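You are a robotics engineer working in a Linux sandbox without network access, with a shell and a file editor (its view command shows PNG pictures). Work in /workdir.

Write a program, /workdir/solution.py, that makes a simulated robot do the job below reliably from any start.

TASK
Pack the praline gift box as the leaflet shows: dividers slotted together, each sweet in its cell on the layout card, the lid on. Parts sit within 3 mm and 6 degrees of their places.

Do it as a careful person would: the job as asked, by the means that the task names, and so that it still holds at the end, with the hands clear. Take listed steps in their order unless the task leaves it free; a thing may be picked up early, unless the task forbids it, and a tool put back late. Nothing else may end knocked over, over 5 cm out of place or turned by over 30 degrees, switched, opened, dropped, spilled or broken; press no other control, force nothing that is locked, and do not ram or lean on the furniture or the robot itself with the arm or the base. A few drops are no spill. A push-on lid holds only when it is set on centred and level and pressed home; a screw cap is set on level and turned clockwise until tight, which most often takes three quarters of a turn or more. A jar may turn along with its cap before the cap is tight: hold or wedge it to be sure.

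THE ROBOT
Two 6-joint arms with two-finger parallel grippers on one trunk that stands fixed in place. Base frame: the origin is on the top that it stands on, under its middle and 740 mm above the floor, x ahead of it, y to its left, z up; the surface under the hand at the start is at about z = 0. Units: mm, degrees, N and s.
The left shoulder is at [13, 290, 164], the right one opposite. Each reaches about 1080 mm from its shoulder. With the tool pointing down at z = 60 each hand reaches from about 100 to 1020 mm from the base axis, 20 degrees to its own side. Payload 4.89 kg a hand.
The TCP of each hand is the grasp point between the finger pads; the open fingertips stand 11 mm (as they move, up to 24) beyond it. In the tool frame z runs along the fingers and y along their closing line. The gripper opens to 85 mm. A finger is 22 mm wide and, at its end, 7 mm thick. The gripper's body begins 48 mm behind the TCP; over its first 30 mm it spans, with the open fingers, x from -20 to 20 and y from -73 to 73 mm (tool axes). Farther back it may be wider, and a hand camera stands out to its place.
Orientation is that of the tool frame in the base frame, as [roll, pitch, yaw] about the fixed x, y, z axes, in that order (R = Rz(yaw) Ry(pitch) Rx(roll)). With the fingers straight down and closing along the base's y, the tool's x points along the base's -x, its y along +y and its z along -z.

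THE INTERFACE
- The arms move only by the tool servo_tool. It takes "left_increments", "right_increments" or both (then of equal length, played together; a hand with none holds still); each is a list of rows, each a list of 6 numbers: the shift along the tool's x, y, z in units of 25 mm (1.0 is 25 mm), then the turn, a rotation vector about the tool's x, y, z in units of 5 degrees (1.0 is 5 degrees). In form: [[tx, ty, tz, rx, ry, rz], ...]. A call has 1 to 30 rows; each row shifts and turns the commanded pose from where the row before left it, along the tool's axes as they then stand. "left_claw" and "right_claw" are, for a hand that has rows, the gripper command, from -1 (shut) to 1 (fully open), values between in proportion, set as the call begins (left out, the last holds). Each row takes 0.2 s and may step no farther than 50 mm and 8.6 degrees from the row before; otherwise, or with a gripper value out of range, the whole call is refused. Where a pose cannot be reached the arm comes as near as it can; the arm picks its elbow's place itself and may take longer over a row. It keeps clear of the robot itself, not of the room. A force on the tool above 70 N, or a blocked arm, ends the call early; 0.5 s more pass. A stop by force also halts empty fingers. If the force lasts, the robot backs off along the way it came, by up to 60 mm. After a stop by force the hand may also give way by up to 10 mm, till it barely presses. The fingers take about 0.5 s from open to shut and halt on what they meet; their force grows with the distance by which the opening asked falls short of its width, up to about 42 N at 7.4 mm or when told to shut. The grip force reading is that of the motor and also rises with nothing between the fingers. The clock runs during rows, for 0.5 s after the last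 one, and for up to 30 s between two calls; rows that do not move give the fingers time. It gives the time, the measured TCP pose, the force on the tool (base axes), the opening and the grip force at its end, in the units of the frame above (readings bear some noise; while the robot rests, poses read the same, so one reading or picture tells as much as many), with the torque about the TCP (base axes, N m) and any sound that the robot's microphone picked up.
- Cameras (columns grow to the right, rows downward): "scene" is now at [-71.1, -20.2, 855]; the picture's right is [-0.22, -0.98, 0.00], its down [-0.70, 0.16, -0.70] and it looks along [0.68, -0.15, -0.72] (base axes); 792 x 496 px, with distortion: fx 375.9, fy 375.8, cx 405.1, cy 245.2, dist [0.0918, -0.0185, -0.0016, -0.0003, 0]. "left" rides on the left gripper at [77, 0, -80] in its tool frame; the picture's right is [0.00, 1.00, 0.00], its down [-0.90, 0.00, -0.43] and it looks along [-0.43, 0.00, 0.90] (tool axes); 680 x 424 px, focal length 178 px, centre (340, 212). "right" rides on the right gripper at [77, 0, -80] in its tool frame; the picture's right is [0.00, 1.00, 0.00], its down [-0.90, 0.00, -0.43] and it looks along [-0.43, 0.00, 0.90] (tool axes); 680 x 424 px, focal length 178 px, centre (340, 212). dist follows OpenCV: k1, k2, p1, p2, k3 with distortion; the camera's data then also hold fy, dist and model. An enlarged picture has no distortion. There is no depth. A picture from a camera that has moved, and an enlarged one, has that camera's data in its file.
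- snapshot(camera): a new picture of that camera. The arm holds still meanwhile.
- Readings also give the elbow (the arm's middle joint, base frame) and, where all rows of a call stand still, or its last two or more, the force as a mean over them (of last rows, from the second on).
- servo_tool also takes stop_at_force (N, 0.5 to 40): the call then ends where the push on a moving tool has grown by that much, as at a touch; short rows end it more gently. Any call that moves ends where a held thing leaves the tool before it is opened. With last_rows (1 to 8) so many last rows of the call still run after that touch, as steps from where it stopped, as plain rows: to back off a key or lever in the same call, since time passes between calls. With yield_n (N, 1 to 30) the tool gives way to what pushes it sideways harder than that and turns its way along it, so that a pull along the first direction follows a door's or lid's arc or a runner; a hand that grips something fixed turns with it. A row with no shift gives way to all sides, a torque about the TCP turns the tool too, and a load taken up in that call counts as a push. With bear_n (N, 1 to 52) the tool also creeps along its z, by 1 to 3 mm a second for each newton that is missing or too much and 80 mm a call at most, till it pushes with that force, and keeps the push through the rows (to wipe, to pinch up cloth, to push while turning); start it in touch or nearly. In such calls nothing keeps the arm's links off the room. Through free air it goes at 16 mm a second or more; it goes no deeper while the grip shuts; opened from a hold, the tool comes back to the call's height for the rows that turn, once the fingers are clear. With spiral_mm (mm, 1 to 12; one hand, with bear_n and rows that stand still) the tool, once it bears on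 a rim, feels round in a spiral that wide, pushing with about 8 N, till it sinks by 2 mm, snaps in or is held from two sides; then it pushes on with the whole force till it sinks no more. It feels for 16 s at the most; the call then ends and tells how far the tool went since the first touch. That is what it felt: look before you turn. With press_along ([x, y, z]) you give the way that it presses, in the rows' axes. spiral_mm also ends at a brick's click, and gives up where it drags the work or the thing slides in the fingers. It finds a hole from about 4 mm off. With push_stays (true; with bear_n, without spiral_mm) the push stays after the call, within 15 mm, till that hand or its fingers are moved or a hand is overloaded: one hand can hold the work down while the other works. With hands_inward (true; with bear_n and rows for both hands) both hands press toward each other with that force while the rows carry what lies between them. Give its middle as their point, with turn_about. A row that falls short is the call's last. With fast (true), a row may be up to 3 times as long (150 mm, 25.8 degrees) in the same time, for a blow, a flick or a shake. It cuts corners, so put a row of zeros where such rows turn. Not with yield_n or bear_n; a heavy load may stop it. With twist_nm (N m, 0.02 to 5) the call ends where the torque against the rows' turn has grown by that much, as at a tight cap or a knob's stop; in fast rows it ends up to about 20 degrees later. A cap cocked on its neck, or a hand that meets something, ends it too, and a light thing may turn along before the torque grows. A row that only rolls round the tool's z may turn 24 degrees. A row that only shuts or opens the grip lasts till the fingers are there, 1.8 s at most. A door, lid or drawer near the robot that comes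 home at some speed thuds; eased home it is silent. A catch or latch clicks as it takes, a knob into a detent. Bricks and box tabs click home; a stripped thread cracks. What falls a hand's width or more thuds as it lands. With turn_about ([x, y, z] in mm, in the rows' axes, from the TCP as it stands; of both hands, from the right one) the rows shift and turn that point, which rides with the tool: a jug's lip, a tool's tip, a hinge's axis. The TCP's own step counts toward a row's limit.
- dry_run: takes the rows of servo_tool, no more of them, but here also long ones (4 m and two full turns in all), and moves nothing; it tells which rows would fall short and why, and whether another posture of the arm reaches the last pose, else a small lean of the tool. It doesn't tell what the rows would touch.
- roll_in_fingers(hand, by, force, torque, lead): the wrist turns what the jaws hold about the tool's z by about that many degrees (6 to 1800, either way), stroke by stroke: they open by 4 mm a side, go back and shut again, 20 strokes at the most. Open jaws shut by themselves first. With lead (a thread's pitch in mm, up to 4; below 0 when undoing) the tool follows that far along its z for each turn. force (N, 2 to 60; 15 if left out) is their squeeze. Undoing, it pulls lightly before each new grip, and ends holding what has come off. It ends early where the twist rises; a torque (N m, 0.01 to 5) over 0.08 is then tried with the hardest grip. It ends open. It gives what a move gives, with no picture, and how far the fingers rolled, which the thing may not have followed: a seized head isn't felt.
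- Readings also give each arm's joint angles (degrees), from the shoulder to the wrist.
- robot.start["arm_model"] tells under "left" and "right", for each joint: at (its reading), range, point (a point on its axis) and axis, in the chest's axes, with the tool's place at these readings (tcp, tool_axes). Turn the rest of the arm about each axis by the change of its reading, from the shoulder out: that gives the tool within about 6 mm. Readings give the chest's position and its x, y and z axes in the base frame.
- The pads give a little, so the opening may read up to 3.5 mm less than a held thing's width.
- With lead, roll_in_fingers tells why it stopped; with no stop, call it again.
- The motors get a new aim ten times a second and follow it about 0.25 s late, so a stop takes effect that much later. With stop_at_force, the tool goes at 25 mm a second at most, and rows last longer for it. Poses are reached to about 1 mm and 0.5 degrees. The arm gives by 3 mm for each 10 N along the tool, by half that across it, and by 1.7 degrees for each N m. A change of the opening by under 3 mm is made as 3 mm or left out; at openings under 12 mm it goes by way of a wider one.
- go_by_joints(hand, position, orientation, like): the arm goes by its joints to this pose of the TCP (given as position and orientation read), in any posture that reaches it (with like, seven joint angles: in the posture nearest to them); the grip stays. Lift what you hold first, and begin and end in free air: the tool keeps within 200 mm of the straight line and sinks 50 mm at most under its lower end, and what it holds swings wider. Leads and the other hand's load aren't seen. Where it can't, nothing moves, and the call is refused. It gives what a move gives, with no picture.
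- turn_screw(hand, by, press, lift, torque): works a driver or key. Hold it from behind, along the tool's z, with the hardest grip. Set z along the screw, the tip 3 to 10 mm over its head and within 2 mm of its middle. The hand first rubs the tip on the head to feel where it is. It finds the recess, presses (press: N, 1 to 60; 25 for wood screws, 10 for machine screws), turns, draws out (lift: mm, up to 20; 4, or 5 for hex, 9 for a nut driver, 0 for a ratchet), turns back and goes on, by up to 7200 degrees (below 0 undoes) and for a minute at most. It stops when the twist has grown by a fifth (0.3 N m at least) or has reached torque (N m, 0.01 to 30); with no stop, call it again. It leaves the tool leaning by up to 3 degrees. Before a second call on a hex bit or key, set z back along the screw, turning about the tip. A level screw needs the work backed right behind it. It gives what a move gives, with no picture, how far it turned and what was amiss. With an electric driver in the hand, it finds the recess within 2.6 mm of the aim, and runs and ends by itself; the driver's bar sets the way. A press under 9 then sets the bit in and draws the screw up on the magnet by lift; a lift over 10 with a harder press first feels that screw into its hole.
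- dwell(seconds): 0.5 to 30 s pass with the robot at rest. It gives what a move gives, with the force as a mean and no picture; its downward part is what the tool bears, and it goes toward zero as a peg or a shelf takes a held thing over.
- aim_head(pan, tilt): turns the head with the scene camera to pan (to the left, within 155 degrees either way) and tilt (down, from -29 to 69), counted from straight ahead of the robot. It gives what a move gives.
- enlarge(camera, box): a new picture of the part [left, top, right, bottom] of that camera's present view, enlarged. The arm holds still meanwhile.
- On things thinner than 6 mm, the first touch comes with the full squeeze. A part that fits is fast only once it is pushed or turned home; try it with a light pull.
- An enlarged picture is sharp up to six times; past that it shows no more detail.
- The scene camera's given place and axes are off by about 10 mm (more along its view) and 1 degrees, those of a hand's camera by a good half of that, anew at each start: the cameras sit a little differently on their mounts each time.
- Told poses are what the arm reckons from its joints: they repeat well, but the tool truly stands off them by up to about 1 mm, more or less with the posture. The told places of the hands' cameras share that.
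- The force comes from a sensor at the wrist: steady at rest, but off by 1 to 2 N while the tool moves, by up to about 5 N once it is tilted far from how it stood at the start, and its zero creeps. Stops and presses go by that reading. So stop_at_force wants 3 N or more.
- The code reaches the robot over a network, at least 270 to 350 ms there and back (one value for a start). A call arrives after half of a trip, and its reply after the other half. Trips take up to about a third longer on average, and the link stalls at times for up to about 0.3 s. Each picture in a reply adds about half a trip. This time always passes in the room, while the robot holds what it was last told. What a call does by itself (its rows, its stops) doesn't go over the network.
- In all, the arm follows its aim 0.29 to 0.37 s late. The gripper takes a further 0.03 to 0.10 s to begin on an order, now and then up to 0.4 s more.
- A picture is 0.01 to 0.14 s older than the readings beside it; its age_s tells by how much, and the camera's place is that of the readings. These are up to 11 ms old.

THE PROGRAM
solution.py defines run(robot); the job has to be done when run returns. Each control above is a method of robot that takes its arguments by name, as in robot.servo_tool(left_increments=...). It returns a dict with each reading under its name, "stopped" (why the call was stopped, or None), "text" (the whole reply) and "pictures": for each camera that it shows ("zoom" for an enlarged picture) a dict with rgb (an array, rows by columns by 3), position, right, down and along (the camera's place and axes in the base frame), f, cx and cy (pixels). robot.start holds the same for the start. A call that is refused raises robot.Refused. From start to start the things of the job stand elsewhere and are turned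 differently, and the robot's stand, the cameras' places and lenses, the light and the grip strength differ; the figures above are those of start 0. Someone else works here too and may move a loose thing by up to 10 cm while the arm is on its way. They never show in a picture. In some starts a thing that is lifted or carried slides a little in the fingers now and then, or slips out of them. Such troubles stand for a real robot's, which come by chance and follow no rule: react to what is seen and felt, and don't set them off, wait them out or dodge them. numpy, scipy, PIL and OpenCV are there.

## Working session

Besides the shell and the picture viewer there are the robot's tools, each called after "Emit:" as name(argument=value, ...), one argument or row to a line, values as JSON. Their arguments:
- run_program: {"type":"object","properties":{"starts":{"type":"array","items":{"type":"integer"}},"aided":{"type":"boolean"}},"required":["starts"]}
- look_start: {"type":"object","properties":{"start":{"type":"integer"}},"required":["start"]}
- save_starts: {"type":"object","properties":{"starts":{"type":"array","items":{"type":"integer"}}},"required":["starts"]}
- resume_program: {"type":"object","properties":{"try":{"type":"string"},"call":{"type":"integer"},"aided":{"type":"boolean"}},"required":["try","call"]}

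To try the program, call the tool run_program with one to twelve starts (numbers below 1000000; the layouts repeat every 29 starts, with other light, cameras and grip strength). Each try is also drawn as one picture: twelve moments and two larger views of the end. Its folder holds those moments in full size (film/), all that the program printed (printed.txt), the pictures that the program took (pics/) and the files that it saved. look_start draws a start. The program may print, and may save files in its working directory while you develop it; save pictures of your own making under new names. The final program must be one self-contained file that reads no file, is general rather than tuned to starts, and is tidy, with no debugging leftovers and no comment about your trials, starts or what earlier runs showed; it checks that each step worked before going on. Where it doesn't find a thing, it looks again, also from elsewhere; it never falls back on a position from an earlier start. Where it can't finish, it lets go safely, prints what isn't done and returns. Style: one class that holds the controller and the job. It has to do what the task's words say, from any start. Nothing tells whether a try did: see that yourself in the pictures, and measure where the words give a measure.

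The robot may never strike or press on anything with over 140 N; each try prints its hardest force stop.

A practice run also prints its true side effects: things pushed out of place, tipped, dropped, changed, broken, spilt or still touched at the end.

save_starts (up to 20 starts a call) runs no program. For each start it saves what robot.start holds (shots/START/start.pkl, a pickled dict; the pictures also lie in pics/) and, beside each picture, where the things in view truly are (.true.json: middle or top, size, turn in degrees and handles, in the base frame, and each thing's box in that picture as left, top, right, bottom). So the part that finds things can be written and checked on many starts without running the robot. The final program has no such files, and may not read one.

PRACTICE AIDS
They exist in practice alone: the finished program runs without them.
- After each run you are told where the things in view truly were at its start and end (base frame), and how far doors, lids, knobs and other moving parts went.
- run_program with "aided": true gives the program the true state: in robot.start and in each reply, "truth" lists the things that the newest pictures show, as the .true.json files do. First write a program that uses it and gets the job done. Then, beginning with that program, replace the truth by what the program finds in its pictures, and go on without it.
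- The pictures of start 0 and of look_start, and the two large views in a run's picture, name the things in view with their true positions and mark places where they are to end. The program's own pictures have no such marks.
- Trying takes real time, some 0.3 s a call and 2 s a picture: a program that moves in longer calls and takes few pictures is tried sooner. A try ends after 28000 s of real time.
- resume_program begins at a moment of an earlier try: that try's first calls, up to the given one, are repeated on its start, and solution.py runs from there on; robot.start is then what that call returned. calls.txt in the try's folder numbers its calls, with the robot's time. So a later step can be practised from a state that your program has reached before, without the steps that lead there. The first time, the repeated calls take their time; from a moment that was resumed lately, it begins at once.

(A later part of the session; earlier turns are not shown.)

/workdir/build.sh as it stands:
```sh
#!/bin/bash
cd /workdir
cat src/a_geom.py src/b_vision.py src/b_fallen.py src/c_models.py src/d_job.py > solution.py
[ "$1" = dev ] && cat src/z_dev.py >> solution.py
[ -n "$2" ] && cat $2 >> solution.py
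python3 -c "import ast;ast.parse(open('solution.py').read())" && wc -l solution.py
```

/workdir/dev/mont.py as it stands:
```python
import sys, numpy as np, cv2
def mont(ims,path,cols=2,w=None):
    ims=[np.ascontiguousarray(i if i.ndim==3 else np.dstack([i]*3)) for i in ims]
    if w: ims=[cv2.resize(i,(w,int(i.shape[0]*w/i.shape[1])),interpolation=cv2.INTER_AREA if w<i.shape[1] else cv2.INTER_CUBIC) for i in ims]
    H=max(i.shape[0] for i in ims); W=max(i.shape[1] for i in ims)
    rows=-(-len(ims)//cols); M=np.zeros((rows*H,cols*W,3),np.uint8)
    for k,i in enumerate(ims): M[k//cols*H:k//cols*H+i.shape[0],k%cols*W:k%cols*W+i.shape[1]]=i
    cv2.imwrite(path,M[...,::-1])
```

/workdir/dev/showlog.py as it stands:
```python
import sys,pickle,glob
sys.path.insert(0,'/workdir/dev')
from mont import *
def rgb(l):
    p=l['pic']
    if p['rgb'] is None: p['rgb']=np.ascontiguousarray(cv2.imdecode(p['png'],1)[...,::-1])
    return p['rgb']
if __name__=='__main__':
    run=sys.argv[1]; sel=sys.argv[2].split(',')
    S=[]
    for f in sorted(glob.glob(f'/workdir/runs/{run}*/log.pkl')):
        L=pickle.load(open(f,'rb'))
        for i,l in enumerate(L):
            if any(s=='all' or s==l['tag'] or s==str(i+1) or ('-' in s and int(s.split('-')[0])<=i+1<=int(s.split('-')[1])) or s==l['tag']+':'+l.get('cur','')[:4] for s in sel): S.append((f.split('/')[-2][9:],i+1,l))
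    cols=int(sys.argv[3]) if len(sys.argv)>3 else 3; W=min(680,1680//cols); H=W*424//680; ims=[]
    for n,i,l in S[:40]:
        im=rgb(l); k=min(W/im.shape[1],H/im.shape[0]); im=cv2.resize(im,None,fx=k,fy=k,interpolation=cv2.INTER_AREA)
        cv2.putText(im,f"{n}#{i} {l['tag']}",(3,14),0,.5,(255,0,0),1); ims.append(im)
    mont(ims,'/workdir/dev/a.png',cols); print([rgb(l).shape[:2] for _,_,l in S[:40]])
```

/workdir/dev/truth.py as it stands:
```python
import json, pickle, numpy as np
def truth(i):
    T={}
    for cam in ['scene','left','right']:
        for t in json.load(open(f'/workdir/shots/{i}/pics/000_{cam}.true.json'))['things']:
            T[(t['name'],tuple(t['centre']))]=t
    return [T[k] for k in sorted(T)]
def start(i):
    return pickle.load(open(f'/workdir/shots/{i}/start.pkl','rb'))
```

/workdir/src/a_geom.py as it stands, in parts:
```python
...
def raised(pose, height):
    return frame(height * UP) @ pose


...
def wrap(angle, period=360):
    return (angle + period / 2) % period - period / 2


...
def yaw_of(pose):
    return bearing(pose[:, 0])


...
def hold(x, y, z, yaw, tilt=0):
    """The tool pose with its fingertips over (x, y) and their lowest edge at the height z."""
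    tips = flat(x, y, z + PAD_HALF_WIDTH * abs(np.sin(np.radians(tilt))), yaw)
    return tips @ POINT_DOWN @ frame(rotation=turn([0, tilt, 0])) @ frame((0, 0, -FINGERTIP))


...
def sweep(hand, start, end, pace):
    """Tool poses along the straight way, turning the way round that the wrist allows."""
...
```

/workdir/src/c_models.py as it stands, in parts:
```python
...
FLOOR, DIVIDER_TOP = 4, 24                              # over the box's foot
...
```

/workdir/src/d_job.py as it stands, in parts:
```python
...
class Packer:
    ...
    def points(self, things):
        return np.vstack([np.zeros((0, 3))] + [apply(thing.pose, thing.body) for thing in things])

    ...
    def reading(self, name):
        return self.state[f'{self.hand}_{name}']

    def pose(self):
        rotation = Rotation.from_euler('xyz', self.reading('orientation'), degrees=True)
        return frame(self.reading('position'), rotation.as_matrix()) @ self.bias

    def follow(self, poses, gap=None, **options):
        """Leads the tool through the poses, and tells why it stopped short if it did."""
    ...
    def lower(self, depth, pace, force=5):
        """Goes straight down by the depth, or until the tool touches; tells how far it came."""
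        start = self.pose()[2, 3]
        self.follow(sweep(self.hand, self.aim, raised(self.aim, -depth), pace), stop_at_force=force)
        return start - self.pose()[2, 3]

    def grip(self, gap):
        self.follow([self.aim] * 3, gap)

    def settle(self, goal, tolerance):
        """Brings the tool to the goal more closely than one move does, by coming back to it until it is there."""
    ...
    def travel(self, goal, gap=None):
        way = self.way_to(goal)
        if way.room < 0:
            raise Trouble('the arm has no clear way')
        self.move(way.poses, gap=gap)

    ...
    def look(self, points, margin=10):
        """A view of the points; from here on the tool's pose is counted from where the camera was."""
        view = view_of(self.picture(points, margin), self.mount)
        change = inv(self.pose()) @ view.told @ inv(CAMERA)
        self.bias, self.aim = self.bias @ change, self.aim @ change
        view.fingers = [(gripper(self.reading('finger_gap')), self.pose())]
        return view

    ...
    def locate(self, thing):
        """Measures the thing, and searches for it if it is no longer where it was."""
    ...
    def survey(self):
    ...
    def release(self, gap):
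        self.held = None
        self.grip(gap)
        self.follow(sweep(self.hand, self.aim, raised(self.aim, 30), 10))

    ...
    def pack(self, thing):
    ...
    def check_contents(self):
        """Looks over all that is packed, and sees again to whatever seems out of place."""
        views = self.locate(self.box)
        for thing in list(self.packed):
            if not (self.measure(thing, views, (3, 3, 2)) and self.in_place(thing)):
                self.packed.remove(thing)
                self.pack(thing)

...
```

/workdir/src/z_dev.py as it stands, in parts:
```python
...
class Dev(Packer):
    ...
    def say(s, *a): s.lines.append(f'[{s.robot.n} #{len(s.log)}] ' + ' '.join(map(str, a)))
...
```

```bash
cd /workdir && sed -n 330,640p src/d_job.py; cat src/z_dev.py
```

```text
    def calibrate(self):
        """Finds how the hand camera truly sits, from views of the box from several sides."""
        box, views = self.box, []
        ahead = bearing(box.pose[:3, 3] - shoulder(self.hand))
        for aside, spin, tilt, distance in ((0, 90, 0, 200), (90, 180, 0, 190), (-90, 180, 0, 190),
                                            (0, 180, 20, 260), (0, 270, 0, 190), (0, 215, -20, 200)):
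            self.stand_over(apply(box.pose, (aside, 0, 10)), distance, ahead + spin, tilt, FULL_GAP)
            views.append(self.look(self.points([box]), 16))
        self.face(box, views[:1], (0, 90, 180, 270), UNCALIBRATED)
        for spans in (UNCALIBRATED, (2, 2)):
            outlines = []
            for view in views:
                view.pose = view.told @ self.mount
                rough = fit([view], box.parts, box.pose, np.array([X, Y, Z, YAW]), spans, (), box.ground)
                outlines += fit([view], box.parts, rough.pose, np.eye(6), None, (), box.ground).outlines
            weights = np.concatenate([edges.weight for edges in outlines])
            for scale in (20, 2, 0.4):
                x = solve(lambda x: np.concatenate([
                    misfit(edges, box.pose @ twist(x[6:]), edges.view.told @ self.mount @ twist(x[:6]))
                    for edges in outlines]), weights, 12, scale)
                self.mount, box.pose = self.mount @ twist(x[:6]), box.pose @ twist(x[6:])
        for view in views:
            view.pose = view.told @ self.mount
        box.pose = level(box.pose)
        self.table = box.pose[2, 3] - MAT_TOP
        return all(self.measure(box, [view], None) for view in views[::-1])

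    def read_card(self):
        """Gives each praline the cell in which the card shows its colour, and sorts them row by row."""
        discs = apply(self.card.pose @ SHEET, DISCS)
        for spin in (-90, 90, -45, 45, 0):
            self.stand_over(apply(self.card.pose, (0, -140, 0)), 340, yaw_of(self.card.pose) - 90 + spin)
            view = self.look(discs, 25)
            if in_sight(view, discs, self.bodies(self.card)).all():
                break
        else:
            raise Trouble('could not read the layout card')
        seen = sample(cv2.blur(view.shades, (15, 15)), project(view, discs)[None])[0]
        printed = shades([LAYOUT[praline.name] for praline in self.pralines])
        costs = norm((seen - seen.mean(0))[:, None] - (printed - printed.mean(0)), axis=2)
        self.pralines = [self.pralines[k] for k in linear_sum_assignment(costs)[1]]
        for praline, cell in zip(self.pralines, CELLS):
            praline.place = flat(*cell, FLOOR)
        self.to_pack = [*self.dividers, *self.pralines, self.bar, self.lid]

    def measure_surfaces(self):
        """Measures the mat, the rack and the board, which lies under the sweets and in line with the mat."""
        sweets = self.points([*self.pralines, self.bar])
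        self.board.pose = flat(*np.mean([sweets.min(0), sweets.max(0)], 0)[:2], self.table, yaw_of(self.mat.pose))
        for surface in (self.board, self.mat, self.rack):
            for spin in (-90, 90, 0):
                self.stand_over(surface.pose[:3, 3], 300, yaw_of(self.box.pose) + spin)
                if self.measure(surface, [self.look(self.points([surface]), 50)], (45, 45, 4)):
                    break

    def survey(self):
        self.find_mat()
        self.choose_hand()
        self.find([self.box], self.mat.pose[:3, 3], 110, 420)
        view = self.look(self.points([self.box]), 25)
        self.measure(self.box, [view], (12, 12, 5))
        self.face(self.box, [view], (0, 90, 180, 270), UNCALIBRATED)
        middle = self.box.pose[:3, 3]
        self.find([self.leaflet, self.card], middle, 600, 420)
        for _ in range(3):
            if self.calibrate():
                break
            self.mount = np.eye(4)
            self.find([self.box], middle, 130, 300)
        else:
            raise Trouble('could not calibrate the hand camera')
        self.mat.pose[2, 3] = self.table
        self.find([self.leaflet, self.card, self.mat, self.rack, self.lid], middle, 560, 380)
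        brightest = self.pralines[:3]
        self.find(brightest, middle, 340, 380)
        among_sweets = np.median([praline.pose[:3, 3] for praline in brightest], axis=0)
        self.read_card()
        for praline in brightest:
            praline.pose = None
        self.find([*self.pralines, self.bar], among_sweets, 150, 280)
        self.measure_surfaces()
        self.find(self.dividers[::-1], self.rack.pose[:3, 3], 90, 240)

    # ------------------------------------------------------------ picking and placing

    def opening(self, thing):
        return thing.width + (12 if thing.soft else 18)

    def best_grip(self, thing):
        """The tool's pose in the thing's frame that leaves most room at both ends, and that room."""
        options, grips = grips_of(thing)
        poses = np.array([raised(end, lift) @ grips for end in (thing.pose, self.goal(thing)) for lift in (0, 45)])
        room = np.min([clearance(self.hand, each, self.obstacles(thing)) for each in poses], axis=0)
        near = self.points([other for other in self.known(thing) if other in self.to_pack])
        fingers = np.array([finger_room(pose, self.opening(thing), near) for pose in poses[0]])
        worth = (np.minimum(room, ROOM) + 3 * np.minimum(fingers, 6) - 0.02 * abs(posture(self.hand, poses[0]).roll)
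                 - abs(options) @ [0.15, 0, 0, 0.4] - 100 * (room < LEAST_ROOM))
        return grips[worth.argmax()], room[worth.argmax()]

    def slides(self):
        """Ways to slide the lid by a spot near its rim, each with the pose in which the lid trails after it."""
        lid, others = self.lid, self.points(self.known(self.lid))
        others = others[others[:, 2] < lid.height]

        def overlap(pose):
            return (LID_HALF - abs(apply(inv(pose), others)[:, :2])).min(1).max()

        spots = [np.r_[(LID_HALF - 11) * side, LID_TOP] for side in product((-1, 0, 1), repeat=2)]
        spots.sort(key=lambda spot: norm(apply(lid.pose, spot) - shoulder(self.hand)))
        allowed = max(overlap(lid.pose), 0) + 2
        for spot, heading in product(spots[:3], range(0, 360, 15)):
            pose, start, step = lid.pose, apply(lid.pose, spot), turn([0, 0, heading]) @ [15, 0, 0]
            for end in start + np.arange(1, 10)[:, None] * step:
                swing = np.degrees(np.cross(pose[:3, :3] @ spot, step)[2] / LID_TRAIL ** 2)
                pose = flat(*end, yaw_of(pose) + swing) @ frame(-spot)
                if overlap(pose) > allowed:
                    break
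                yield Bag(start=start, end=end, pose=pose)

    def plan_slide(self):
        """The tool's first and last pose for the slide that brings the lid's bow best within reach."""
        obstacles, grips = self.obstacles(self.lid), grips_of(self.lid)[1]
        slides, best = list(self.slides()), Bag(worth=-np.inf)
        for slide in slides:
            room = clearance(self.hand, slide.pose @ grips[::2], obstacles).max()
            slide.worth = min(room, ROOM + 10) - 0.05 * norm(slide.end - slide.start)
        for slide in sorted(slides, key=lambda slide: -slide.worth)[:60]:
            outward = bearing(slide.start - shoulder(self.hand))
            tools = np.array([press(outward + spin, lean) for spin in range(-40, 41, 10) for lean in range(20, 51, 5)])
            room = np.min([clearance(self.hand, frame(point) @ tools, obstacles)
                           for point in np.linspace(slide.start, slide.end, 4)], axis=0)
            slide.worth += 3 * min(room.max() - 2 * LEAST_ROOM, 0)
            if room.max() > 0 and slide.worth > best.worth:
                best, tool = slide, tools[room.argmax()]
        if best.worth == -np.inf:
            raise Trouble('the lid is out of reach')
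        return frame(best.start) @ tool, frame(best.end) @ tool, best.pose

    def draw_in_lid(self):
        """Slides a lid that lies out of reach towards the arm, with the shut fingertips pressed on its top."""
        first, last, pose = self.plan_slide()
        self.travel(raised(first, 25), 0)
        if not self.measure(self.lid, [self.look(self.points([self.lid]))], None):
            raise Trouble('the lid has moved')
        self.go(raised(first, 7), 10)
        self.lower(11, 1, 3)
        way = sweep(self.hand, self.aim, frame((last - first)[:3, 3]) @ self.aim, 5)
        self.follow([self.aim] * 3 + way, bear_n=4, press_along=(-self.aim[2, :3]).tolist())
        self.aim, self.lid.pose = self.pose(), pose
        self.rise(30, 10)

    def holding(self, thing):
        return self.reading('finger_gap') > 0.6 * thing.width and self.reading('grip_force') > 2.5

    def pick(self, thing, views):
        if thing.key and self.face(thing, views, (0, 180)).max() < 0.4:
            raise Trouble(f'could not see the notches of the {thing.name}')
        grip, room = self.best_grip(thing)
        if room < LEAST_ROOM:
            raise Trouble(f'the {thing.name} is out of reach')
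        over = thing.height + 18 - self.underside(grip)
        self.travel(raised(thing.pose @ grip, over), self.opening(thing))
        if not self.measure(thing, [self.look(self.points([thing]))], None):
            raise Trouble(f'the {thing.name} has moved')
        self.settle(raised(thing.pose @ grip, over - 12), (1, 0.4, 1, 9, 9, 0.5))
        depth = self.pose()[2, 3] - (thing.pose @ grip)[2, 3]
        if self.lower(depth, 3) < depth - 2:
            raise Trouble(f'the fingers met something over the {thing.name}')
        self.grip(thing.width - SWEET_SQUEEZE if thing.soft else 0)
        if not self.holding(thing):
            raise Trouble(f'the fingers missed the {thing.name}')
        thing.home = thing.pose if thing.home is None else thing.home
        thing.in_hand = inv(grip @ twist(offset(thing.pose @ grip, self.pose()) * (X + Z + PITCH)))
        self.held = thing
        self.rise(12, 4)

    def measure_held(self, view):
        """Notes how the held thing now sits in the fingers."""
        thing, tool = self.held, self.pose()
        if not self.holding(thing):
            raise Trouble(f'the {thing.name} slipped out')
        moves, spans = (np.eye(6), (5, 1.5)) if thing is self.lid else (Y[None], None)
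        result = fit([view], moved(thing.in_hand, thing.parts), tool, moves, spans, self.bodies(thing), CREAM)
        if result.support > 0.45:
            thing.in_hand = inv(tool) @ result.pose @ thing.in_hand

    def align(self, thing, height):
        """Brings the held thing to the height over its place, until a picture shows it there."""
        leeway = np.array([0.7, 0.7, 1.5, 9, 9, 9] if thing.soft else [0.5, 0.4, 1.5, 9, 9, 0.3])
        for attempt in range(8):
            view = self.look(self.points([self.box]))
            if thing is not self.lid and not self.measure(self.box, [view], (3, 3, 2)):
                return False
            self.measure_held(view)
            tool = raised(self.goal(thing), height) @ inv(thing.in_hand)
            if (abs(offset(tool, self.pose())) < leeway * (1 + attempt / 8)).all():
                break
            self.settle(tool, 0.8 * leeway)
        return True

    def set_down(self, thing, goal, drop=0):
        """Lowers the held thing to the goal, or to the drop height over it, and lets go if it came that far."""
        depth = (self.pose() @ thing.in_hand - goal)[2, 3] - drop
        left = depth - self.lower(depth + (0 if drop else 3), 1, 6)
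        if thing in self.dividers and 2 < left < 9:
            left -= self.lower(left + 3, 1, FIRM_PUSH)
        if left > 3:
            self.rise(depth - left, 4)
            return False
        thing.pose = goal
        self.release(thing.width + (5 if thing.soft else 13))
        return True

    def release(self, gap):
        self.held = None
        self.grip(gap)
        self.follow(sweep(self.hand, self.aim, raised(self.aim, 30), 10))

    def check_box_beside_lid(self, height):
        """Measures the box with the held lid drawn aside, as it hides the box once it is over it."""
        tool = raised(self.goal(self.lid), height) @ inv(self.lid.in_hand)
        self.travel(frame(-45 * unit(tool[:3, 0] * [1, 1, 0])) @ tool)
        if not self.measure(self.box, [self.look(self.points([self.box]))], (3, 3, 2)):
            self.locate(self.box)

    def place(self, thing):
        entry = 23 if thing in self.dividers else 29
        for _ in range(3):
            if thing is self.lid:
                self.check_box_beside_lid(entry + 10)
            tool = self.goal(thing) @ inv(thing.in_hand)
            self.travel(raised(tool, entry))
            drop = self.box.pose[2, 3] + DIVIDER_TOP + 1 - self.fingertips(tool) if thing.soft else 0
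            if not self.align(thing, entry):
                self.locate(self.box)
            elif self.set_down(thing, self.goal(thing), drop):
                return
        raise Trouble(f'the {thing.name} did not go all the way down')

    def in_place(self, thing):
        error = offset(self.goal(thing), thing.pose)
        return norm(error[:2]) < 2.5 and abs(error[2]) < 3 and abs(error[5]) < 4.5 and slant(thing.pose) < 4

    def resting_place(self, thing):
        """Where a thing can wait for another try: a sweet where it came from, all else on top of the rack."""
        if thing is self.lid:
            return flat(*apply(self.rack.pose, RACK_TOP * UP), yaw_of(self.pose() @ thing.in_hand))
        return thing.home if thing.soft else thing.home @ flat(0, 10, RACK_TOP - RACK_SLOT)

    def let_go(self):
        """Puts down what the hand still holds, and draws the hand up. A divider is pressed square as it lands."""
        thing = self.held
        if thing is None:
            return self.release(self.reading('finger_gap') + 10)
        way = self.way_to(raised(self.resting_place(thing), 22) @ inv(thing.in_hand))
        if self.holding(thing) and way.room > 0:
            self.follow(way.poses)
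        if self.holding(thing):
            self.lower(self.underside(self.aim) - self.table + 3, 1, FIRM_PUSH if thing in self.dividers else 4)
        thing.pose = level(self.pose() @ thing.in_hand)
        if not self.holding(thing):
            thing.pose[2, 3] = self.table + thing.foot
        self.release(self.opening(thing))

    def pack(self, thing):
        for _ in range(TRIES):
            try:
                views = self.locate(thing)
                if self.in_place(thing):
                    self.packed.append(thing)
                    return
                if thing is self.lid and self.best_grip(thing)[1] < 1.5 * LEAST_ROOM:
                    self.draw_in_lid()
                else:
                    self.pick(thing, views)
                    self.place(thing)
            except Trouble as trouble:
                print(f'Trying again: {trouble}.')
                self.let_go()
        raise Trouble(f'the {thing.name} would not go into its place')

    def check_contents(self):
        """Looks over all that is packed, and sees again to whatever seems out of place."""
        views = self.locate(self.box)
        for thing in list(self.packed):
            if not (self.measure(thing, views, (3, 3, 2)) and self.in_place(thing)):
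                self.packed.remove(thing)
                self.pack(thing)

    def run(self):
        try:
            self.survey()
            for thing in self.to_pack[:-1]:
                self.pack(thing)
            self.check_contents()
            self.pack(self.lid)
            self.rise(80)
            print('The box is packed and its lid is on.')
        except (Trouble, self.robot.Refused) as trouble:
            left = ', '.join(thing.name for thing in self.to_pack if thing not in self.packed)
            print(f'Gave up: {trouble}. Not packed: {left}.')


def run(robot):
    Packer(robot).run()


# ================================================================ dev harness
import pickle, time, traceback
np.set_printoptions(precision=2, suppress=True, linewidth=200)
ALIAS = {'box': 'gift box', 'lid': 'ribboned lid', 'leaflet': 'praline leaflet'}
_fit = fit
LAST = {}


def fit(*a, **k):
    r = _fit(*a, **k); LAST['fit'] = r; LAST.setdefault('all', []).append(r); return r


_search = search


def search(*a, **k):
    r = _search(*a, **k); LAST['search'] = r[0]; return r


class Spy:
    def __init__(s, robot, dev): s.r, s.d, s.start, s.Refused, s.n = robot, dev, robot.start, robot.Refused, 0
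    def __getattr__(s, name):
        def call(**k):
            r = getattr(s.r, name)(**k); s.n += 1; s.clock = r.get('clock', 0) or getattr(s, 'clock', 0)
            s.d.note(r)
            if r.get('stopped') and 'as much as was asked' not in r['stopped']: s.d.say('STOP', r['stopped'])
            if name in ('snapshot', 'enlarge'):
                p = r['pictures']['zoom' if name == 'enlarge' else k['camera']]
                fr = [f.name for f in traceback.extract_stack()[:-1] if f.name not in ('look', 'picture', '<genexpr>', '<listcomp>')]
                s.d.log.append(dict(tag=fr[-1], stack=fr[-4:], n=s.n, pic=p, cam=k['camera'], hand=s.d.hand, pose=s.d.pose(), mount=s.d.mount, gap=s.d.reading('finger_gap'),
                                    truth=r.get('truth'), cur=s.d.cur, table=s.d.table, held=(s.d.held.in_hand if s.d.held else None), poses=[(t.name, t.pose.copy()) for t in s.d.known()]))
            return r
        return call


class Dev(Packer):
    def __init__(s, robot):
        s.log, s.truth, s.cur, s.lines = [], {}, '', []
        super().__init__(Spy(robot, s)); s.note(robot.start)
    def say(s, *a): s.lines.append(f'[{s.robot.n} #{len(s.log)}] ' + ' '.join(map(str, a)))
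    def note(s, r):
        T = r.get('truth') or []
        for n in set(t['name'] for t in T): s.truth[n] = [t for t in T if t['name'] == n]
    def err(s, th, pose=None):
        pose = th.pose if pose is None else pose
        c = s.truth.get(ALIAS.get(th.name, th.name))
        if not c or pose is None: return ''
        def tp(t):
            P = flat(*t['centre'][:2], t['foot_top_z'][0], t['yaw'])
            return P @ frame((0, -t['size'][1] / 2, 0)) if th.height > 100 else P
        t = min(c, key=lambda t: norm(tp(t)[:2, 3] - pose[:2, 3])); e = offset(tp(t), pose); e[5] = wrap(e[5], getattr(th, 'symmetry', 360) or 1e-3)
        return f"err {e[[0, 1, 2, 5]].round(1)}" + (f" TILT {t['tilt']}" if t['tilt'] else '')
    def candidates(s, view, th, c, r, n):
        f = super().candidates(view, th, c, r, n); s.say('spot' if n > 3 else '  recog', th.name, '; '.join(f'{g.likeness:.2f} ' + s.err(th, g.pose) for g in f[:2 if n > 3 else 1])); return f
    def measure(s, th, views, *a, **k):
        before = th.pose; LAST['all'] = []; ok = super().measure(th, views, *a, **k); f = max([r for r in LAST['all'] if len(r.outlines) == len(views)] or [LAST['fit']], key=lambda r: r.support)
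        s.say('measure', th.name, len(views), ok, f'{f.support:.2f}', 'moved', offset(before, f.pose)[[0, 1, 2, 5]].round(1), s.err(th, f.pose), f'slant {slant(f.pose):.1f}' if len(views) > 1 else ''); return ok
    def face(s, th, *a):
        r = super().face(th, *a); s.say('face', th.name, np.array(r), s.err(th)); return r
    def calibrate(s):
        r = super().calibrate(); s.say('mount', offset(np.eye(4), s.mount), 'table', round(s.table, 2)); return r
    def plan_slide(s):
        a, b, p = super().plan_slide(); s.say('NOTE slide', (b - a)[:2, 3].round(), 'swing', round(yaw_of(p) - yaw_of(s.lid.pose))); return a, b, p
    def best_grip(s, th):
        g, room = super().best_grip(th)
        s.say('grip', th.name, g[:3, 3].round(), 'lean', round(np.degrees(np.arccos(min(1, -g[2, 2])))), 'room', round(room))
        return g, room
    def grip(s, gap):
        g0 = s.reading('finger_gap'); super().grip(gap)
        if gap < g0 and (gap < 1 or s.reading('grip_force') > 0.25): s.say('gap', round(gap, 1), '->', s.reading('finger_gap'), s.reading('grip_force'))
    def lower(s, depth, *a):
        d = super().lower(depth, *a); s.say('lower', round(depth, 1), '->', round(d, 1), s.reading('force')); return d
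    def measure_held(s, view):
        th = s.held; b = th.in_hand; e0 = s.err(th, s.pose() @ b); super().measure_held(view); f = LAST['fit']
        d = f.pose @ b; d = np.r_[apply(inv(s.pose()), d[:3, 3]) - b[:3, 3], offset(s.pose(), f.pose)[3:]]
        s.say('inhand', s.reading('finger_gap'), s.reading('grip_force'), f'{f.support:.2f} slid', d.round(1), s.err(th, s.pose() @ th.in_hand))
    def set_down(s, th, goal, *a):
        s.say('set_down off', offset(goal, s.pose() @ th.in_hand).round(1)); return super().set_down(th, goal, *a)
    def in_place(s, th):
        r = super().in_place(th); e = offset(s.goal(th), th.pose)[[0, 1, 2, 5]]; pass
        if norm(e[:2]) < 30: s.say('IN PLACE', th.name, r, e.round(1))
        return r
    def follow(s, poses, *a, **k):
        r = super().follow(poses, *a, **k)
        if r == 'the arm fell short': s.say('SHORT', offset(poses[-1], s.pose()).round(), s.reading('joint angles'), s.state['text'][:300].replace('\n', ' '))
        return r
    def let_go(s):
        s.say('LET GO', traceback.format_exc().strip().split('\n')[-1]); super().let_go()
    def pack(s, th):
        s.cur = th.name; s.say('=====', th.name); super().pack(th)


def run(robot):
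    d = Dev(robot); t0 = time.time()
    try: d.run()
    finally:
        open('trace.txt', 'w').write('\n'.join(d.lines) + '\n')
        for l in d.log: l['pic'] = dict(l['pic'], rgb=None, png=cv2.imencode('.jpg', l['pic']['rgb'][..., ::-1], [1, 97, cv2.IMWRITE_JPEG_SAMPLING_FACTOR, cv2.IMWRITE_JPEG_SAMPLING_FACTOR_444])[1])
        pickle.dump(d.log, open('log.pkl', 'wb')); print('calls', d.robot.n, 'pics', len(d.log), 'cpu', round(time.process_time()), 'wall', round(time.time() - t0))
```

```bash
cd /workdir && cat dev/y3.py dev/par.sh dev/drop.py dev/off.py dev/ed.py dev/mkres.py; ls runs | tail -20; cat dev/sum.py
```

```text
from off import *
import time
def cases(tag,runs=None):
    for d in sorted(glob.glob('/workdir/runs/047*')):
        run=d.split('/')[-1]
        if runs and run.split('start')[1] not in runs: continue
        L=load(run); groups={}
        for i,l in enumerate(L):
            if l['tag']==tag: groups.setdefault(l['idx'],[]).append(i)
        for idx,ks in groups.items():
            if len(ks)<4: continue
            p,_,_=restore(run,ks[0]+1,L); l=L[ks[-1]]
            c=[t for t in p.to_pack if t.name==l['cur']]; th=c[idx%2] if len(c)>1 else c[0]
            yield run[9:]+'/'+str(idx),p,th,[lv(L[k]) for k in ks],l['point'],l['true']
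def overlay(v,th,pose,others):
    e=outline(v,th.parts,pose,others,TAN,1.); im=v.rgb.copy()
    for q in e.pixels: cv2.circle(im,tuple((q*16).round().astype(int)),20,(0,255,0),-1,cv2.LINE_AA,4)
    c=project(v,apply(pose,th.patches.middle)); r=1.5*th.radius*v.focal[0]/norm(pose[:3,3]-v.pose[:3,3])+10
    return cv2.warpAffine(im,np.array([[100/r,0,100-c[0]*100/r],[0,100/r,100-c[1]*100/r]]),(200,200),flags=cv2.INTER_AREA)
if __name__=='__main__':
    tag=sys.argv[1]; ims=[]; sel=sys.argv[3].split(',') if len(sys.argv)>3 else None
    for name,p,th,views,point,t in cases(tag,sys.argv[2].split(',') if sys.argv[2]!='all' else None):
        if sel and not any(s in th.name or s==name for s in sel): continue
        t0=time.time(); th.patches=surface(th.parts); others=p.bodies(th); H=relief(others,p.box.pose[:3,3],p.table); t1=time.time()
        f=search_anyhow(views,th,point,110 if tag=='wide' else 12,others,H,p.random); P=f[0].pose; t2=time.time()
        r=fit(views,th.parts,P,np.eye(6) if th.period>1 else np.eye(6)[:5],None,others,MARBLE); g=gain(views,th.patches,r.pose[None],9999)[0]
        d=lambda P:f"{norm(apply(P,th.patches.middle)-t['centre']):.1f} {slant(P):.0f}"
        print(f"{name} {th.name[:9]} tilt {t['tilt']} | {f[0].likeness:.2f} {d(P)} | {g:.2f} s{r.support:.2f} {d(r.pose)} | {t1-t0:.1f} {t2-t1:.1f}",flush=True)
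        im=overlay(views[0],th,r.pose,others); cv2.putText(im,name,(3,14),0,.5,(255,0,0),1); ims.append(im)
    mont(ims[:48],'/workdir/dev/a.png',8)
#!/bin/bash
(python3 y3.py $1 61,64,68 $2 > o1.txt; cp a.png b.png) & python3 y3.py $1 60,75,30 $2 > o2.txt; wait; cat o1.txt o2.txt | cut -d'|' -f1-${3:-3} | sort -k2,2

class Dev(Dev):
    def tour(s, point, reach, tag):
        for spin, aside in ((0, -110), (0, 110), (90, 110), (90, -110)):
            yaw = s.tour_yaw + spin
            s.stand_over(apply(flat(*point, yaw), (0, aside, 0)), 170, yaw, gap=FULL_GAP)
            s.look(point[None], reach); s.log[-1]['tag'] = tag; s.log[-1]['point'] = point; s.log[-1]['idx'] = s.to_pack.index(s.th); s.log[-1]['true'] = s.mine()
    def mine(s):
        c = s.truth[s.th.name]; others = [t.pose[:3, 3] + 10 * UP for t in s.known(s.th) if t.name == s.th.name]
        return max(c, key=lambda t: min([norm(o - t['centre']) for o in others] + [99]) - 0.01 * norm(s.th.pose[:3, 3] - t['centre']))
    def run(s):
        s.survey(); R = np.random.default_rng(int(s.box.pose[0, 3] * 100)); even = R.random() < 0.5
        if even:
            for t in s.dividers: s.pack(t)
        order = [*s.pralines, s.bar]; R.shuffle(order)
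        for t in ([] if even else s.dividers) + order:
            s.th = t; s.cur = t.name; s.say('=====', t.name)
            try:
                s.pick(t, s.locate(t))
                for _ in range(300):
                    xy = R.uniform([-70, -60], [70, 60]) if R.random() < 0.6 else R.uniform([-260, -70], [200, 70])
                    at = apply(s.box.pose, (*xy, 0)); near = s.points([o for o in s.known(t) if o in s.to_pack and o not in s.packed])
                    if norm((near - at)[:, :2], axis=1).min() < t.radius + 12 - _ / 10: continue
                    P = flat(*at, yaw_of(s.pose() @ t.in_hand) + R.uniform(-50, 50)) @ twist(np.r_[0, 0, 0, R.uniform(-30, 30), R.uniform(-40, 40) * (0.3 if t.radius > 30 else 1), 0]) @ inv(t.in_hand)
                    P = raised(P, s.table + R.uniform(28, 45) - s.underside(P))
                    if clearance(s.hand, [P], s.obstacles())[0] > 15 and s.way_to(P).room > 5: break
                s.travel(P); t.pose = s.pose() @ t.in_hand; s.held = None; s.grip(t.width + 14); s.rise(30)
            except Trouble as e:
                print(t.name, e); t.pose = s.pose() @ t.in_hand if s.held else t.pose; s.held = None; s.release(50)
            s.tour_yaw = yaw_of(s.aim)
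            try:
                s.tour(np.r_[t.pose[:2, 3], 10], 120, 'wide'); m = s.mine(); s.tour(np.array(m['centre']), t.radius + 15, 'close'); m = s.mine()
                print(t.name, m['centre'], m['yaw'], m['tilt'], m['foot_top_z'], apply(inv(s.box.pose), m['centre']).round(), round(norm(t.pose[:2, 3] - m['centre'][:2])))
                t.pose = flat(*m['centre'][:2], m['foot_top_z'][0], m['yaw'])
            except Trouble as e: print(e)
from core import *
exec(open('/workdir/src/d_job.py').read())
STAND={i:'A' for i in (0,1,2,4,7,8,11,12,13,15,21,23)}; STAND.update({i:'B' for i in (3,5,10,24,26)}); CS=(6,9,14,16,17,18,19,20,22,25,27,28); STAND.update({i:'C' for i in CS})
def world(i,packed=True):
    p=Packer(Bag(start=start(i))); T=truth(i); p.hand='right' if STAND[i]=='A' else 'left'
    g=lambda n:[t for t in T if t['name']==n]
    for th in (p.box,p.lid,p.leaflet,p.card,p.bar,*p.pralines): th.pose=(lambda c: tp(c[0]) if c else flat(800,-150,0,135))(g(ALIAS.get(th.name,th.name)))
    D=g('long divider')+g('short divider')
    for th,t in zip(p.dividers,D): th.pose=tp(t)
    p.rack.pose=flat(*np.mean([t['centre'][:2] for t in D],0),0,D[0]['yaw'])
    for th,c in zip(p.pralines,CELLS): th.place=flat(*c,FLOOR)
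    if packed:
        for th in p.to_pack[:-1]: th.pose=p.box.pose@th.place
    idle='left' if p.hand=='right' else 'right'; p.idle_arm=upper_arm(idle,hold(420,-560*SIDES[idle],400,180))
    return p
def restore(run,k,L=None):
    """Packer as at picture #k of a run."""
    L=L or load(run); l=L[k-1]; i=int(run.split('start')[1])%29
    p=Packer(Bag(start=start(i))); p.hand=l['hand']; p.mount=l['mount']; p.table=l['table']; pool=[p.mat,p.box,p.rack,p.leaflet,p.card,*p.to_pack,p.board]
    for n,P in l['poses']:
        th=[t for t in pool if t.name==n and t.pose is None][0]; th.pose=P
    for th,c in zip([[q for q in p.pralines if q.name==n][0] for n in LAYOUT],CELLS): th.place=flat(*c,FLOOR)
    idle='left' if p.hand=='right' else 'right'; p.idle_arm=upper_arm(idle,hold(420,-560*SIDES[idle],400,180))
    v=lv(l); p.aim=v.tool; p.pose=lambda: p.aim; p.state={p.hand+'_finger_gap':l['gap']}
    p.cur=[t for t in p.to_pack if t.name==l['cur']]; p.cur=p.cur[0] if p.cur else None
    if l['held'] is not None: p.held=p.cur; p.held.in_hand=l['held']
    return p,v,L
F='/workdir/src/b_fallen.py'; V='/workdir/src/b_vision.py'; J='/workdir/src/d_job.py'; D='/workdir/src/z_dev.py'; G='/workdir/src/a_geom.py'; M='/workdir/src/c_models.py'
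def sub(f,a,b):
    s=open(f).read(); assert s.count(a)==1,(f,a,s.count(a)); open(f,'w').write(s.replace(a,b))
def between(f,a,b,new):
    s=open(f).read(); assert s.count(a)==1,(a,s.count(a)); i=s.index(a); j=s.index(b,i+1); open(f,'w').write(s[:i]+new+s[j:])
"""mkres.py RUN PIC  -> dev/res.py (append to a dev build), prints the call to resume at"""
import sys
from off import *
run,k=sys.argv[1],int(sys.argv[2]); p,v,L=restore(run,k)
pool=[p.mat,p.box,p.rack,p.leaflet,p.card,*p.to_pack,p.board]
order=[p.dividers[0].name]
cur=L[k-1]['cur']; seq=[*p.dividers,*[[q for q in p.pralines if q.name==n][0] for n in LAYOUT],p.bar,p.lid]
packed=[pool.index(t) for t in seq[:-1] if p.boxed(t) and t is not p.held and norm(offset(p.goal(t),t.pose)[:3])<3]
held=None
if L[k-1]['held'] is not None:
    held=[t for t in seq if t.name==cur and pool.index(t) not in packed][0]; held=pool.index(held)
S=dict(hand=p.hand,mount=p.mount.tolist(),table=float(p.table),poses=[t.pose.tolist() for t in pool],packed=packed,held=held,in_hand=None if held is None else L[k-1]['held'].tolist())
open('/workdir/dev/res.py','w').write('\nS='+repr(S)+'''
class Dev(Dev):
    def survey(s):
        pool=[s.mat,s.box,s.rack,s.leaflet,s.card,*s.to_pack,s.board]
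        for t,P in zip(pool,S['poses']): t.pose=np.array(P)
        s.mount,s.table=np.array(S['mount']),S['table']; s.packed=[pool[i] for i in S['packed']]; s.skip=list(s.packed)
        s.pralines=[[q for q in s.pralines if q.name==n][0] for n in LAYOUT]
        for t,c in zip(s.pralines,CELLS): t.place=flat(*c,FLOOR)
        s.to_pack=[*s.dividers,*s.pralines,s.bar,s.lid]
        s.state=s.robot.dwell(seconds=0.5); s.hand=S['hand']; s.robot.start=dict(s.state,pictures=s.robot.r.snapshot(camera=s.hand)['pictures'])
        idle='left' if s.hand=='right' else 'right'; s.use(idle); s.idle_arm=upper_arm(idle,s.pose()); s.use(S['hand'])
        s.look(s.points([s.box]))
        if S['held'] is not None:
            t=s.held=pool[S['held']]; t.in_hand=np.array(S['in_hand']); t.home=t.pose; s.cur=t.name
            try: s.place(t)
            except Trouble as e: print(e); s.let_go()
    def pack(s,t):
        if t in s.skip: s.skip.remove(t)
        else: super().pack(t)
''')
print('resume call',L[k-1]['n'],'packed',len(packed),'held',held)
037_start64
037_start68
037_start72
037_start75
038_start60
039_start61
040_start61
041_start101
041_start102
042_start61
043_start60
044_start60
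045_start60
046_start60
047_start30
047_start60
047_start61
047_start64
047_start68
047_start75
import sys,glob,re
for d in sorted(glob.glob(f'/workdir/runs/{sys.argv[1]}*'),key=lambda d:int(d.split('start')[1])):
    try: T=open(d+'/trace.txt').read().split('\n')
    except Exception: print(d,'no trace'); continue
    o=[]
    for t in T:
        m=re.match(r'\[(\d+) #(\d+)\] (.*)',t)
        if not m: continue
        n,k,b=m.groups(); b=re.sub(r' +',' ',b).replace('[ ','[').replace(' ]',']').replace(' divider','D').replace(' praline','').replace('<run_path>.Trouble: ','').replace('; the commanded pose is now the measured one','')
        if b.startswith('====='): o.append('\n  '+b[6:11]+':')
        elif b.startswith('gap') and not b.startswith('gap 0'): o.append(b.split()[-1]+'N')
        elif b.startswith('IN PLACE'): o.append(('ok' if 'True' in b else f'NOT#{k}')+b[b.index('['):])
        elif b.startswith('STOP'): o.append(f'STOP@{n}#{k}('+('left' if 'left the tool' in b else b[5:60])+')')
        elif b.startswith('LET GO') and 'left the tool' not in b: o.append(f'LETGO@{n}#{k}({b[7:50]})')
        elif b.startswith('lower'):
            w=b.split()
            if float(w[3])<float(w[1])-5: o.append(f'jam@{n}({w[1]}>{w[3]})')
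        elif b.startswith('NOTE'): o.append(f'{b[5:]}@{n}#{k}')
    s=' '.join(o)
    print(d.split('/')[-1],s if len(sys.argv)>2 else '\n'.join(l for l in s.split('\n') if re.search('STOP|LETGO|NOT|jam|@',l)))
```

```bash
cd /workdir && for r in 031 033 034 037; do python3 dev/sum.py $r | grep -E "start|left" | cut -c1-170; done; cat runs/041*/printed.txt | cut -c1-150
```

```text
031_start5 
033_start9   short: jam@138(26.3>16.6) jam@139(9.7>0.3) ok[-0.3 0.5 -0.1 -0.5] 
033_start20   lid: slide [-31. -116.] swing 26@327#133 slide [-45. -78.] swing 12@338#136 jam@363(32.7>16.4) jam@374(31.6>9.1) jam@380(32.0>9.7) LETGO@381#147(the lid did
033_start25   longD: jam@80(26.0>12.3) jam@87(26.4>12.1) ok[-0. -0.2 0.6 -0.2] 
  lid: slide [-68. -117.] swing 32@344#132 jam@372(31.7>15.4) jam@380(31.9>10.7) jam@386(31.0>12.6) LETGO@387#144(the lid did not go all the way down) jam@411(32.2>9.7) j
033_start27   short: jam@134(25.7>19.6) ok[-0.3 0.4 0.2 0.1] 
034_start30 
034_start34   short: jam@147(25.9>11.0) ok[0.4 -0.4 -0.2 -0.] 
  raspb: 7.7N STOP@239#98(left) 5.9N ok[0. -0.1 1.8 -0.] 
034_start38   short: jam@156(26.0>16.6) ok[0.5 0.3 0.2 0.1] 
034_start49   short: jam@171(26.1>16.2) ok[-0.1 0.7 0.1 0.2] 
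034_start54   lid: slide [-68. -117.] swing 32@314#115 slide [-32. -32.] swing 7@326#118 ok[-1. -1. 0.2 0.1]
034_start56   short: LETGO@178#86(the arm has no clear way) jam@180(34.9>19.3) LETGO@188#89(the shortD has moved) LETGO@196#92(the shortD has moved) LETGO@204#95(the shor
037_start34   marzi: 6.9N STOP@284#108(left) LETGO@353#153(could not measure the marzipan bar) LETGO@422#200(could not measure the marzipan bar) LETGO@486#242(could not m
037_start56   short: jam@174(25.7>2.4) jam@178(26.2>5.0) LETGO@179#74(the shortD did not go all the way down) STOP@180#74(left) LETGO@213#90(could not measure the shortD)
037_start60 
037_start61   short: jam@119(26.3>18.1) jam@120(8.2>1.1) jam@128(26.3>17.3) ok[-0.1 -0.2 0.2 -0.1] 
037_start64   short: jam@130(25.5>16.6) ok[-0.1 0. 0.3 -0.1] 
037_start68   blueb: 7.0N NOT#106[0.9 0.2 1.1 -4.8] jam@280(18.8>13.3) LETGO@280#107(the fingers met something over the blueberr) ok[0.8 0.1 0.7 -4.1] 
037_start72   short: jam@128(25.6>20.5) ok[0.1 0.3 -0.2 0.2] 
  marzi: 8.9N STOP@292#113(left) LETGO@332#137(could not measure the marzipan bar) LETGO@366#153(could not measure the marzipan bar) LETGO@400#169(could not measure the m
037_start75   short: jam@153(26.0>17.7) ok[0.2 0.1 -0.1 0.] 
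Trying again: stopped in row 3 (left hand): the held thing left the tool; the commanded pose is now the measured one.
Trying again: stopped in row 6 (left hand): the held thing left the tool; the commanded pose is now the measured one.
Trying again: the lid did not go all the way down.
The box is packed and its lid is on.
Trying again: stopped in row 8 (right hand): the held thing left the tool; the commanded pose is now the measured one.
Trying again: stopped in row 11 (right hand): the held thing left the tool; the commanded pose is now the measured one.
The box is packed and its lid is on.
```

```bash
cd /workdir && cat runs/047*/printed.txt | cut -c1-150 | grep -v calls; cat dev/core.py
```

```text
long divider [766.0, -279.0, 17.0] 38.0 103 [0.0, 34.0] [-77. -13.  15.] 14
long divider [753.0, -195.0, 7.0] 120.0 90 [6.0, 8.0] [5. 8. 5.] 6
short divider [782.0, -81.0, 4.0] 122.0 90 [2.0, 5.0] [121. -10.   2.] 10
short divider [789.0, -373.0, 13.0] 137.0 90 [12.0, 14.0] [-169.  -45.   11.] 10
there is no clear place to look from
there is no clear place to look from
pistachio praline [730.0, -68.0, 14.0] 160.0 85 [-6.0, 34.0] [129.  43.  12.] 31
marzipan bar [750.0, -456.0, 24.0] 57.0 0 [12.0, 36.0] [-255.  -14.   22.] 3
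blueberry praline [759.0, -165.0, 19.0] -171.0 90 [4.0, 35.0] [35.  5. 17.] 26
there is no clear place to look from
white praline [845.0, -109.0, 14.0] 7.0 90 [2.0, 25.0] [ 99. -75.  12.] 53
long divider [809.0, -180.0, 18.0] 51.0 100 [6.0, 29.0] [ 20. -44.  16.] 15
long divider [697.0, -127.0, 11.0] 83.0 145 [2.0, 19.0] [74. 67.  9.] 17
short divider [683.0, -266.0, 3.0] 118.0 90 [2.0, 4.0] [-64.  83.   1.] 31
short divider [699.0, -380.0, 13.0] 104.0 90 [12.0, 14.0] [-179.   68.   11.] 12
raspberry praline [731.0, -215.0, 20.0] 13.0 90 [0.0, 39.0] [-14.  34.  18.] 39
dark praline [740.0, -162.0, 19.0] 79.0 0 [6.0, 31.0] [39. 24. 17.] 1
foiled praline [838.0, -325.0, 13.0] 36.0 90 [-5.0, 31.0] [-125.  -72.   11.] 59
white praline [859.0, -280.0, 13.0] 17.0 92 [0.0, 26.0] [-81. -93.  11.] 40
pistachio praline [746.0, -296.0, 16.0] 117.0 90 [-2.0, 33.0] [-95.  20.  14.] 25
marzipan bar [788.0, -418.0, 24.0] 92.0 0 [12.0, 36.0] [-218.  -20.   22.] 1
blueberry praline [776.0, -296.0, 15.0] 170.0 90 [0.0, 30.0] [-96. -10.  13.] 36
raspberry praline [408.0, 95.0, 20.0] -79.0 138 [0.0, 39.0] [-42.  46.  18.] 23
foiled praline [376.0, 29.0, 39.0] -107.0 0 [26.0, 51.0] [23. 11. 37.] 2
white praline [381.0, -79.0, 12.0] -38.0 90 [0.0, 23.0] [131.  12.  10.] 25
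dark praline [218.0, 81.0, 14.0] 71.0 90 [-5.0, 32.0] [ -36. -145.   12.] 84
marzipan bar [305.0, 99.0, 33.0] -46.0 11 [13.0, 53.0] [-50. -57.  31.] 4
blueberry praline [382.0, -168.0, 17.0] 37.0 90 [-3.0, 36.0] [220.   9.  15.] 21
pistachio praline [364.0, 13.0, 19.0] -42.0 90 [0.0, 38.0] [38. -2. 17.] 25
long divider [677.0, 426.0, 21.0] 103.0 80 [0.0, 42.0] [64. 13. 19.] 12
long divider [783.0, 376.0, 21.0] 102.0 90 [20.0, 22.0] [-46. -28.  19.] 10
short divider [701.0, 308.0, 14.0] 101.0 108 [0.0, 28.0] [-37.  79.  12.] 24
short divider [851.0, 193.0, 13.0] 120.0 90 [12.0, 14.0] [-224.   53.   11.] 9
raspberry praline [782.0, 518.0, 14.0] 141.0 90 [-1.0, 28.0] [  56. -127.   12.] 67
marzipan bar [652.0, 559.0, 15.0] 120.0 0 [3.0, 27.0] [176. -63.  13.] 1
dark praline [932.0, 241.0, 25.0] 130.0 0 [12.0, 37.0] [-247.  -39.   23.] 6
pistachio praline [738.0, 415.0, 18.0] 142.0 0 [6.0, 30.0] [ 13. -23.  16.] 5
blueberry praline [605.0, 472.0, 15.0] -139.0 180 [3.0, 27.0] [147.  32.  13.] 37
white praline [725.0, 329.0, 18.0] 83.0 90 [6.0, 29.0] [-39.  47.  16.] 25
foiled praline [660.0, 494.0, 13.0] -136.0 90 [-5.0, 32.0] [124. -23.  11.] 61
long divider [320.0, 163.0, 21.0] -112.0 90 [20.0, 22.0] [-51. -43.  19.] 13
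long divider [419.0, 222.0, 20.0] -75.0 8 [2.0, 37.0] [-111.   56.   18.] 1
short divider [417.0, 104.0, 15.0] -91.0 34 [6.0, 23.0] [ 7. 55. 13.] 2
short divider [296.0, 26.0, 11.0] -87.0 28 [2.0, 20.0] [ 86. -65.   9.] 2
foiled praline [390.0, 113.0, 19.0] -125.0 0 [6.0, 31.0] [-2. 28. 17.] 6
dark praline [385.0, 26.0, 15.0] -82.0 0 [2.0, 27.0] [85. 24. 13.] 1
raspberry praline [338.0, 94.0, 19.0] -121.0 0 [6.0, 31.0] [ 18. -24.  17.] 4
there is no clear place to look from
white praline [354.0, 262.0, 24.0] -60.0 90 [12.0, 35.0] [-150.  -10.   22.] 21
blueberry praline [297.0, 198.0, 14.0] 37.0 180 [2.0, 26.0] [-86. -66.  12.] 40
pistachio praline [374.0, 228.0, 12.0] 60.0 180 [0.0, 24.0] [-117.   11.   10.] 48
long divider [727.0, 390.0, 7.0] 90.0 90 [6.0, 8.0] [ 5. 10.  5.] 5
long divider [809.0, 389.0, 21.0] 87.0 90 [20.0, 22.0] [-51. -49.  19.] 12
short divider [834.0, 244.0, 13.0] -179.0 90 [12.0, 14.0] [-174.   32.   11.] 8
short divider [674.0, 432.0, 17.0] 100.0 78 [0.0, 35.0] [72. 20. 15.] 10
marzipan bar [650.0, 581.0, 15.0] 140.0 0 [3.0, 27.0] [197. -65.  13.] 3
white praline [731.0, 356.0, 20.0] 174.0 90 [8.0, 31.0] [-22.  30.  18.] 36
blueberry praline [615.0, 436.0, 13.0] -172.0 90 [-5.0, 32.0] [116.  60.  11.] 49
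raspberry praline [757.0, 411.0, 19.0] 106.0 0 [6.0, 31.0] [  0. -26.  17.] 2
pistachio praline [933.0, 230.0, 24.0] 122.0 0 [12.0, 36.0] [-252.  -31.   22.] 21
dark praline [819.0, 345.0, 16.0] 93.0 90 [0.0, 31.0] [-90. -26.  14.] 56
foiled praline [798.0, 270.0, 13.0] -123.0 90 [-5.0, 32.0] [-131.   40.   11.] 65
import sys,glob,pickle
for f in ('a_geom','b_vision','b_fallen','c_models'): exec(open(f'/workdir/src/{f}.py').read())
from mont import *
from truth import *
np.set_printoptions(precision=2,suppress=True,linewidth=200)
def tp(t):
    P=flat(*t['centre'][:2],t['foot_top_z'][0],t['yaw'])
    return P@frame((0,-t['size'][1]/2,0)) if t['name'] in('praline leaflet','layout card') else P
ALIAS={'box':'gift box','lid':'ribboned lid','leaflet':'praline leaflet','mat':'gift box'}
def err(th,pose,T):
    c=[tp(t) for t in T if t['name']==ALIAS.get(th.name,th.name)]
    if not c: return None
    P=min(c,key=lambda P:norm(P[:2,3]-pose[:2,3])); e=offset(P,pose); e[5]=wrap(e[5],th.period) if th.period>1 else 0; return e
from showlog import rgb
def load(run):
    L=pickle.load(open(glob.glob(f"/workdir/runs/{run}*/log.pkl")[0],"rb"))
    return L
def lv(l):
    rgb(l); v=view_of(l["pic"],l["mount"]); v.fingers=[(gripper(l["gap"]),v.told@inv(CAMERA))] if l["cam"]==l["hand"] else []; v.tool=v.told@inv(CAMERA); v.rgb=l["pic"]["rgb"]; return v
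def draw(v,outs=(),pose=None):
    im=v.rgb.copy()
    for e in outs:
        if e.view is not v: continue
        ok=(abs(misfit(e,pose))<.3+.7/e.scale)&(e.weight>.3)
        for p,o in zip(project(v,apply(pose,e.points)),ok): cv2.circle(im,tuple((p*16).round().astype(int)),16,(0,255,0) if o else (255,0,0),-1,cv2.LINE_AA,4)
    return im
```

```bash
cd /workdir && cat > dev/pinch.py <<'E'

class Dev(Dev):
    def run(s):
        s.survey()
        for t in s.to_pack[:-1]: s.pack(t)
        s.check_contents(); s.cur = ''
        print('packed at', s.robot.n, len(s.log))
        for t in [*s.pralines, s.bar]:
            try:
                s.say('=====', t.name); s.cur = t.name; s.locate(t)
                tip = s.box.pose[2, 3] + DIVIDER_TOP + 0.7
                yaw = yaw_of(t.pose) + (22.5 if t.symmetry == 45 else 0); yaw = yaw_of(s.aim) + wrap(yaw - yaw_of(s.aim), t.symmetry or 1e-3)
                T = hold(*t.pose[:2, 3], tip, yaw); w = 22.2 if t.name[:4] in ('rasp', 'dark', 'foil') else t.width
                s.travel(raised(T, 25), t.width + 8); s.look(s.points([t])); s.settle(raised(T, 8), (1, .4, .4, 9, 9, 1)); d = s.lower(s.pose()[2, 3] - T[2, 3], 2)
                s.grip(w - 4.2); a = (s.reading('finger_gap'), s.reading('grip_force'), round(s.pose()[2, 3] - T[2, 3], 1))
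                r = s.follow(sweep(s.hand, s.aim, raised(s.aim, 8), 4)); s.look(s.points([t]))
                b = (s.reading('finger_gap'), s.reading('grip_force'), s.truth[t.name][0]['foot_top_z'], s.truth[t.name][0]['tilt'], r)
                s.lower(8, 2); s.release(t.width + 5); print(t.name, w, a, b)
            except Trouble as e: print(t.name, e)
E
./build.sh dev dev/pinch.py
```

```text
1592 solution.py
```

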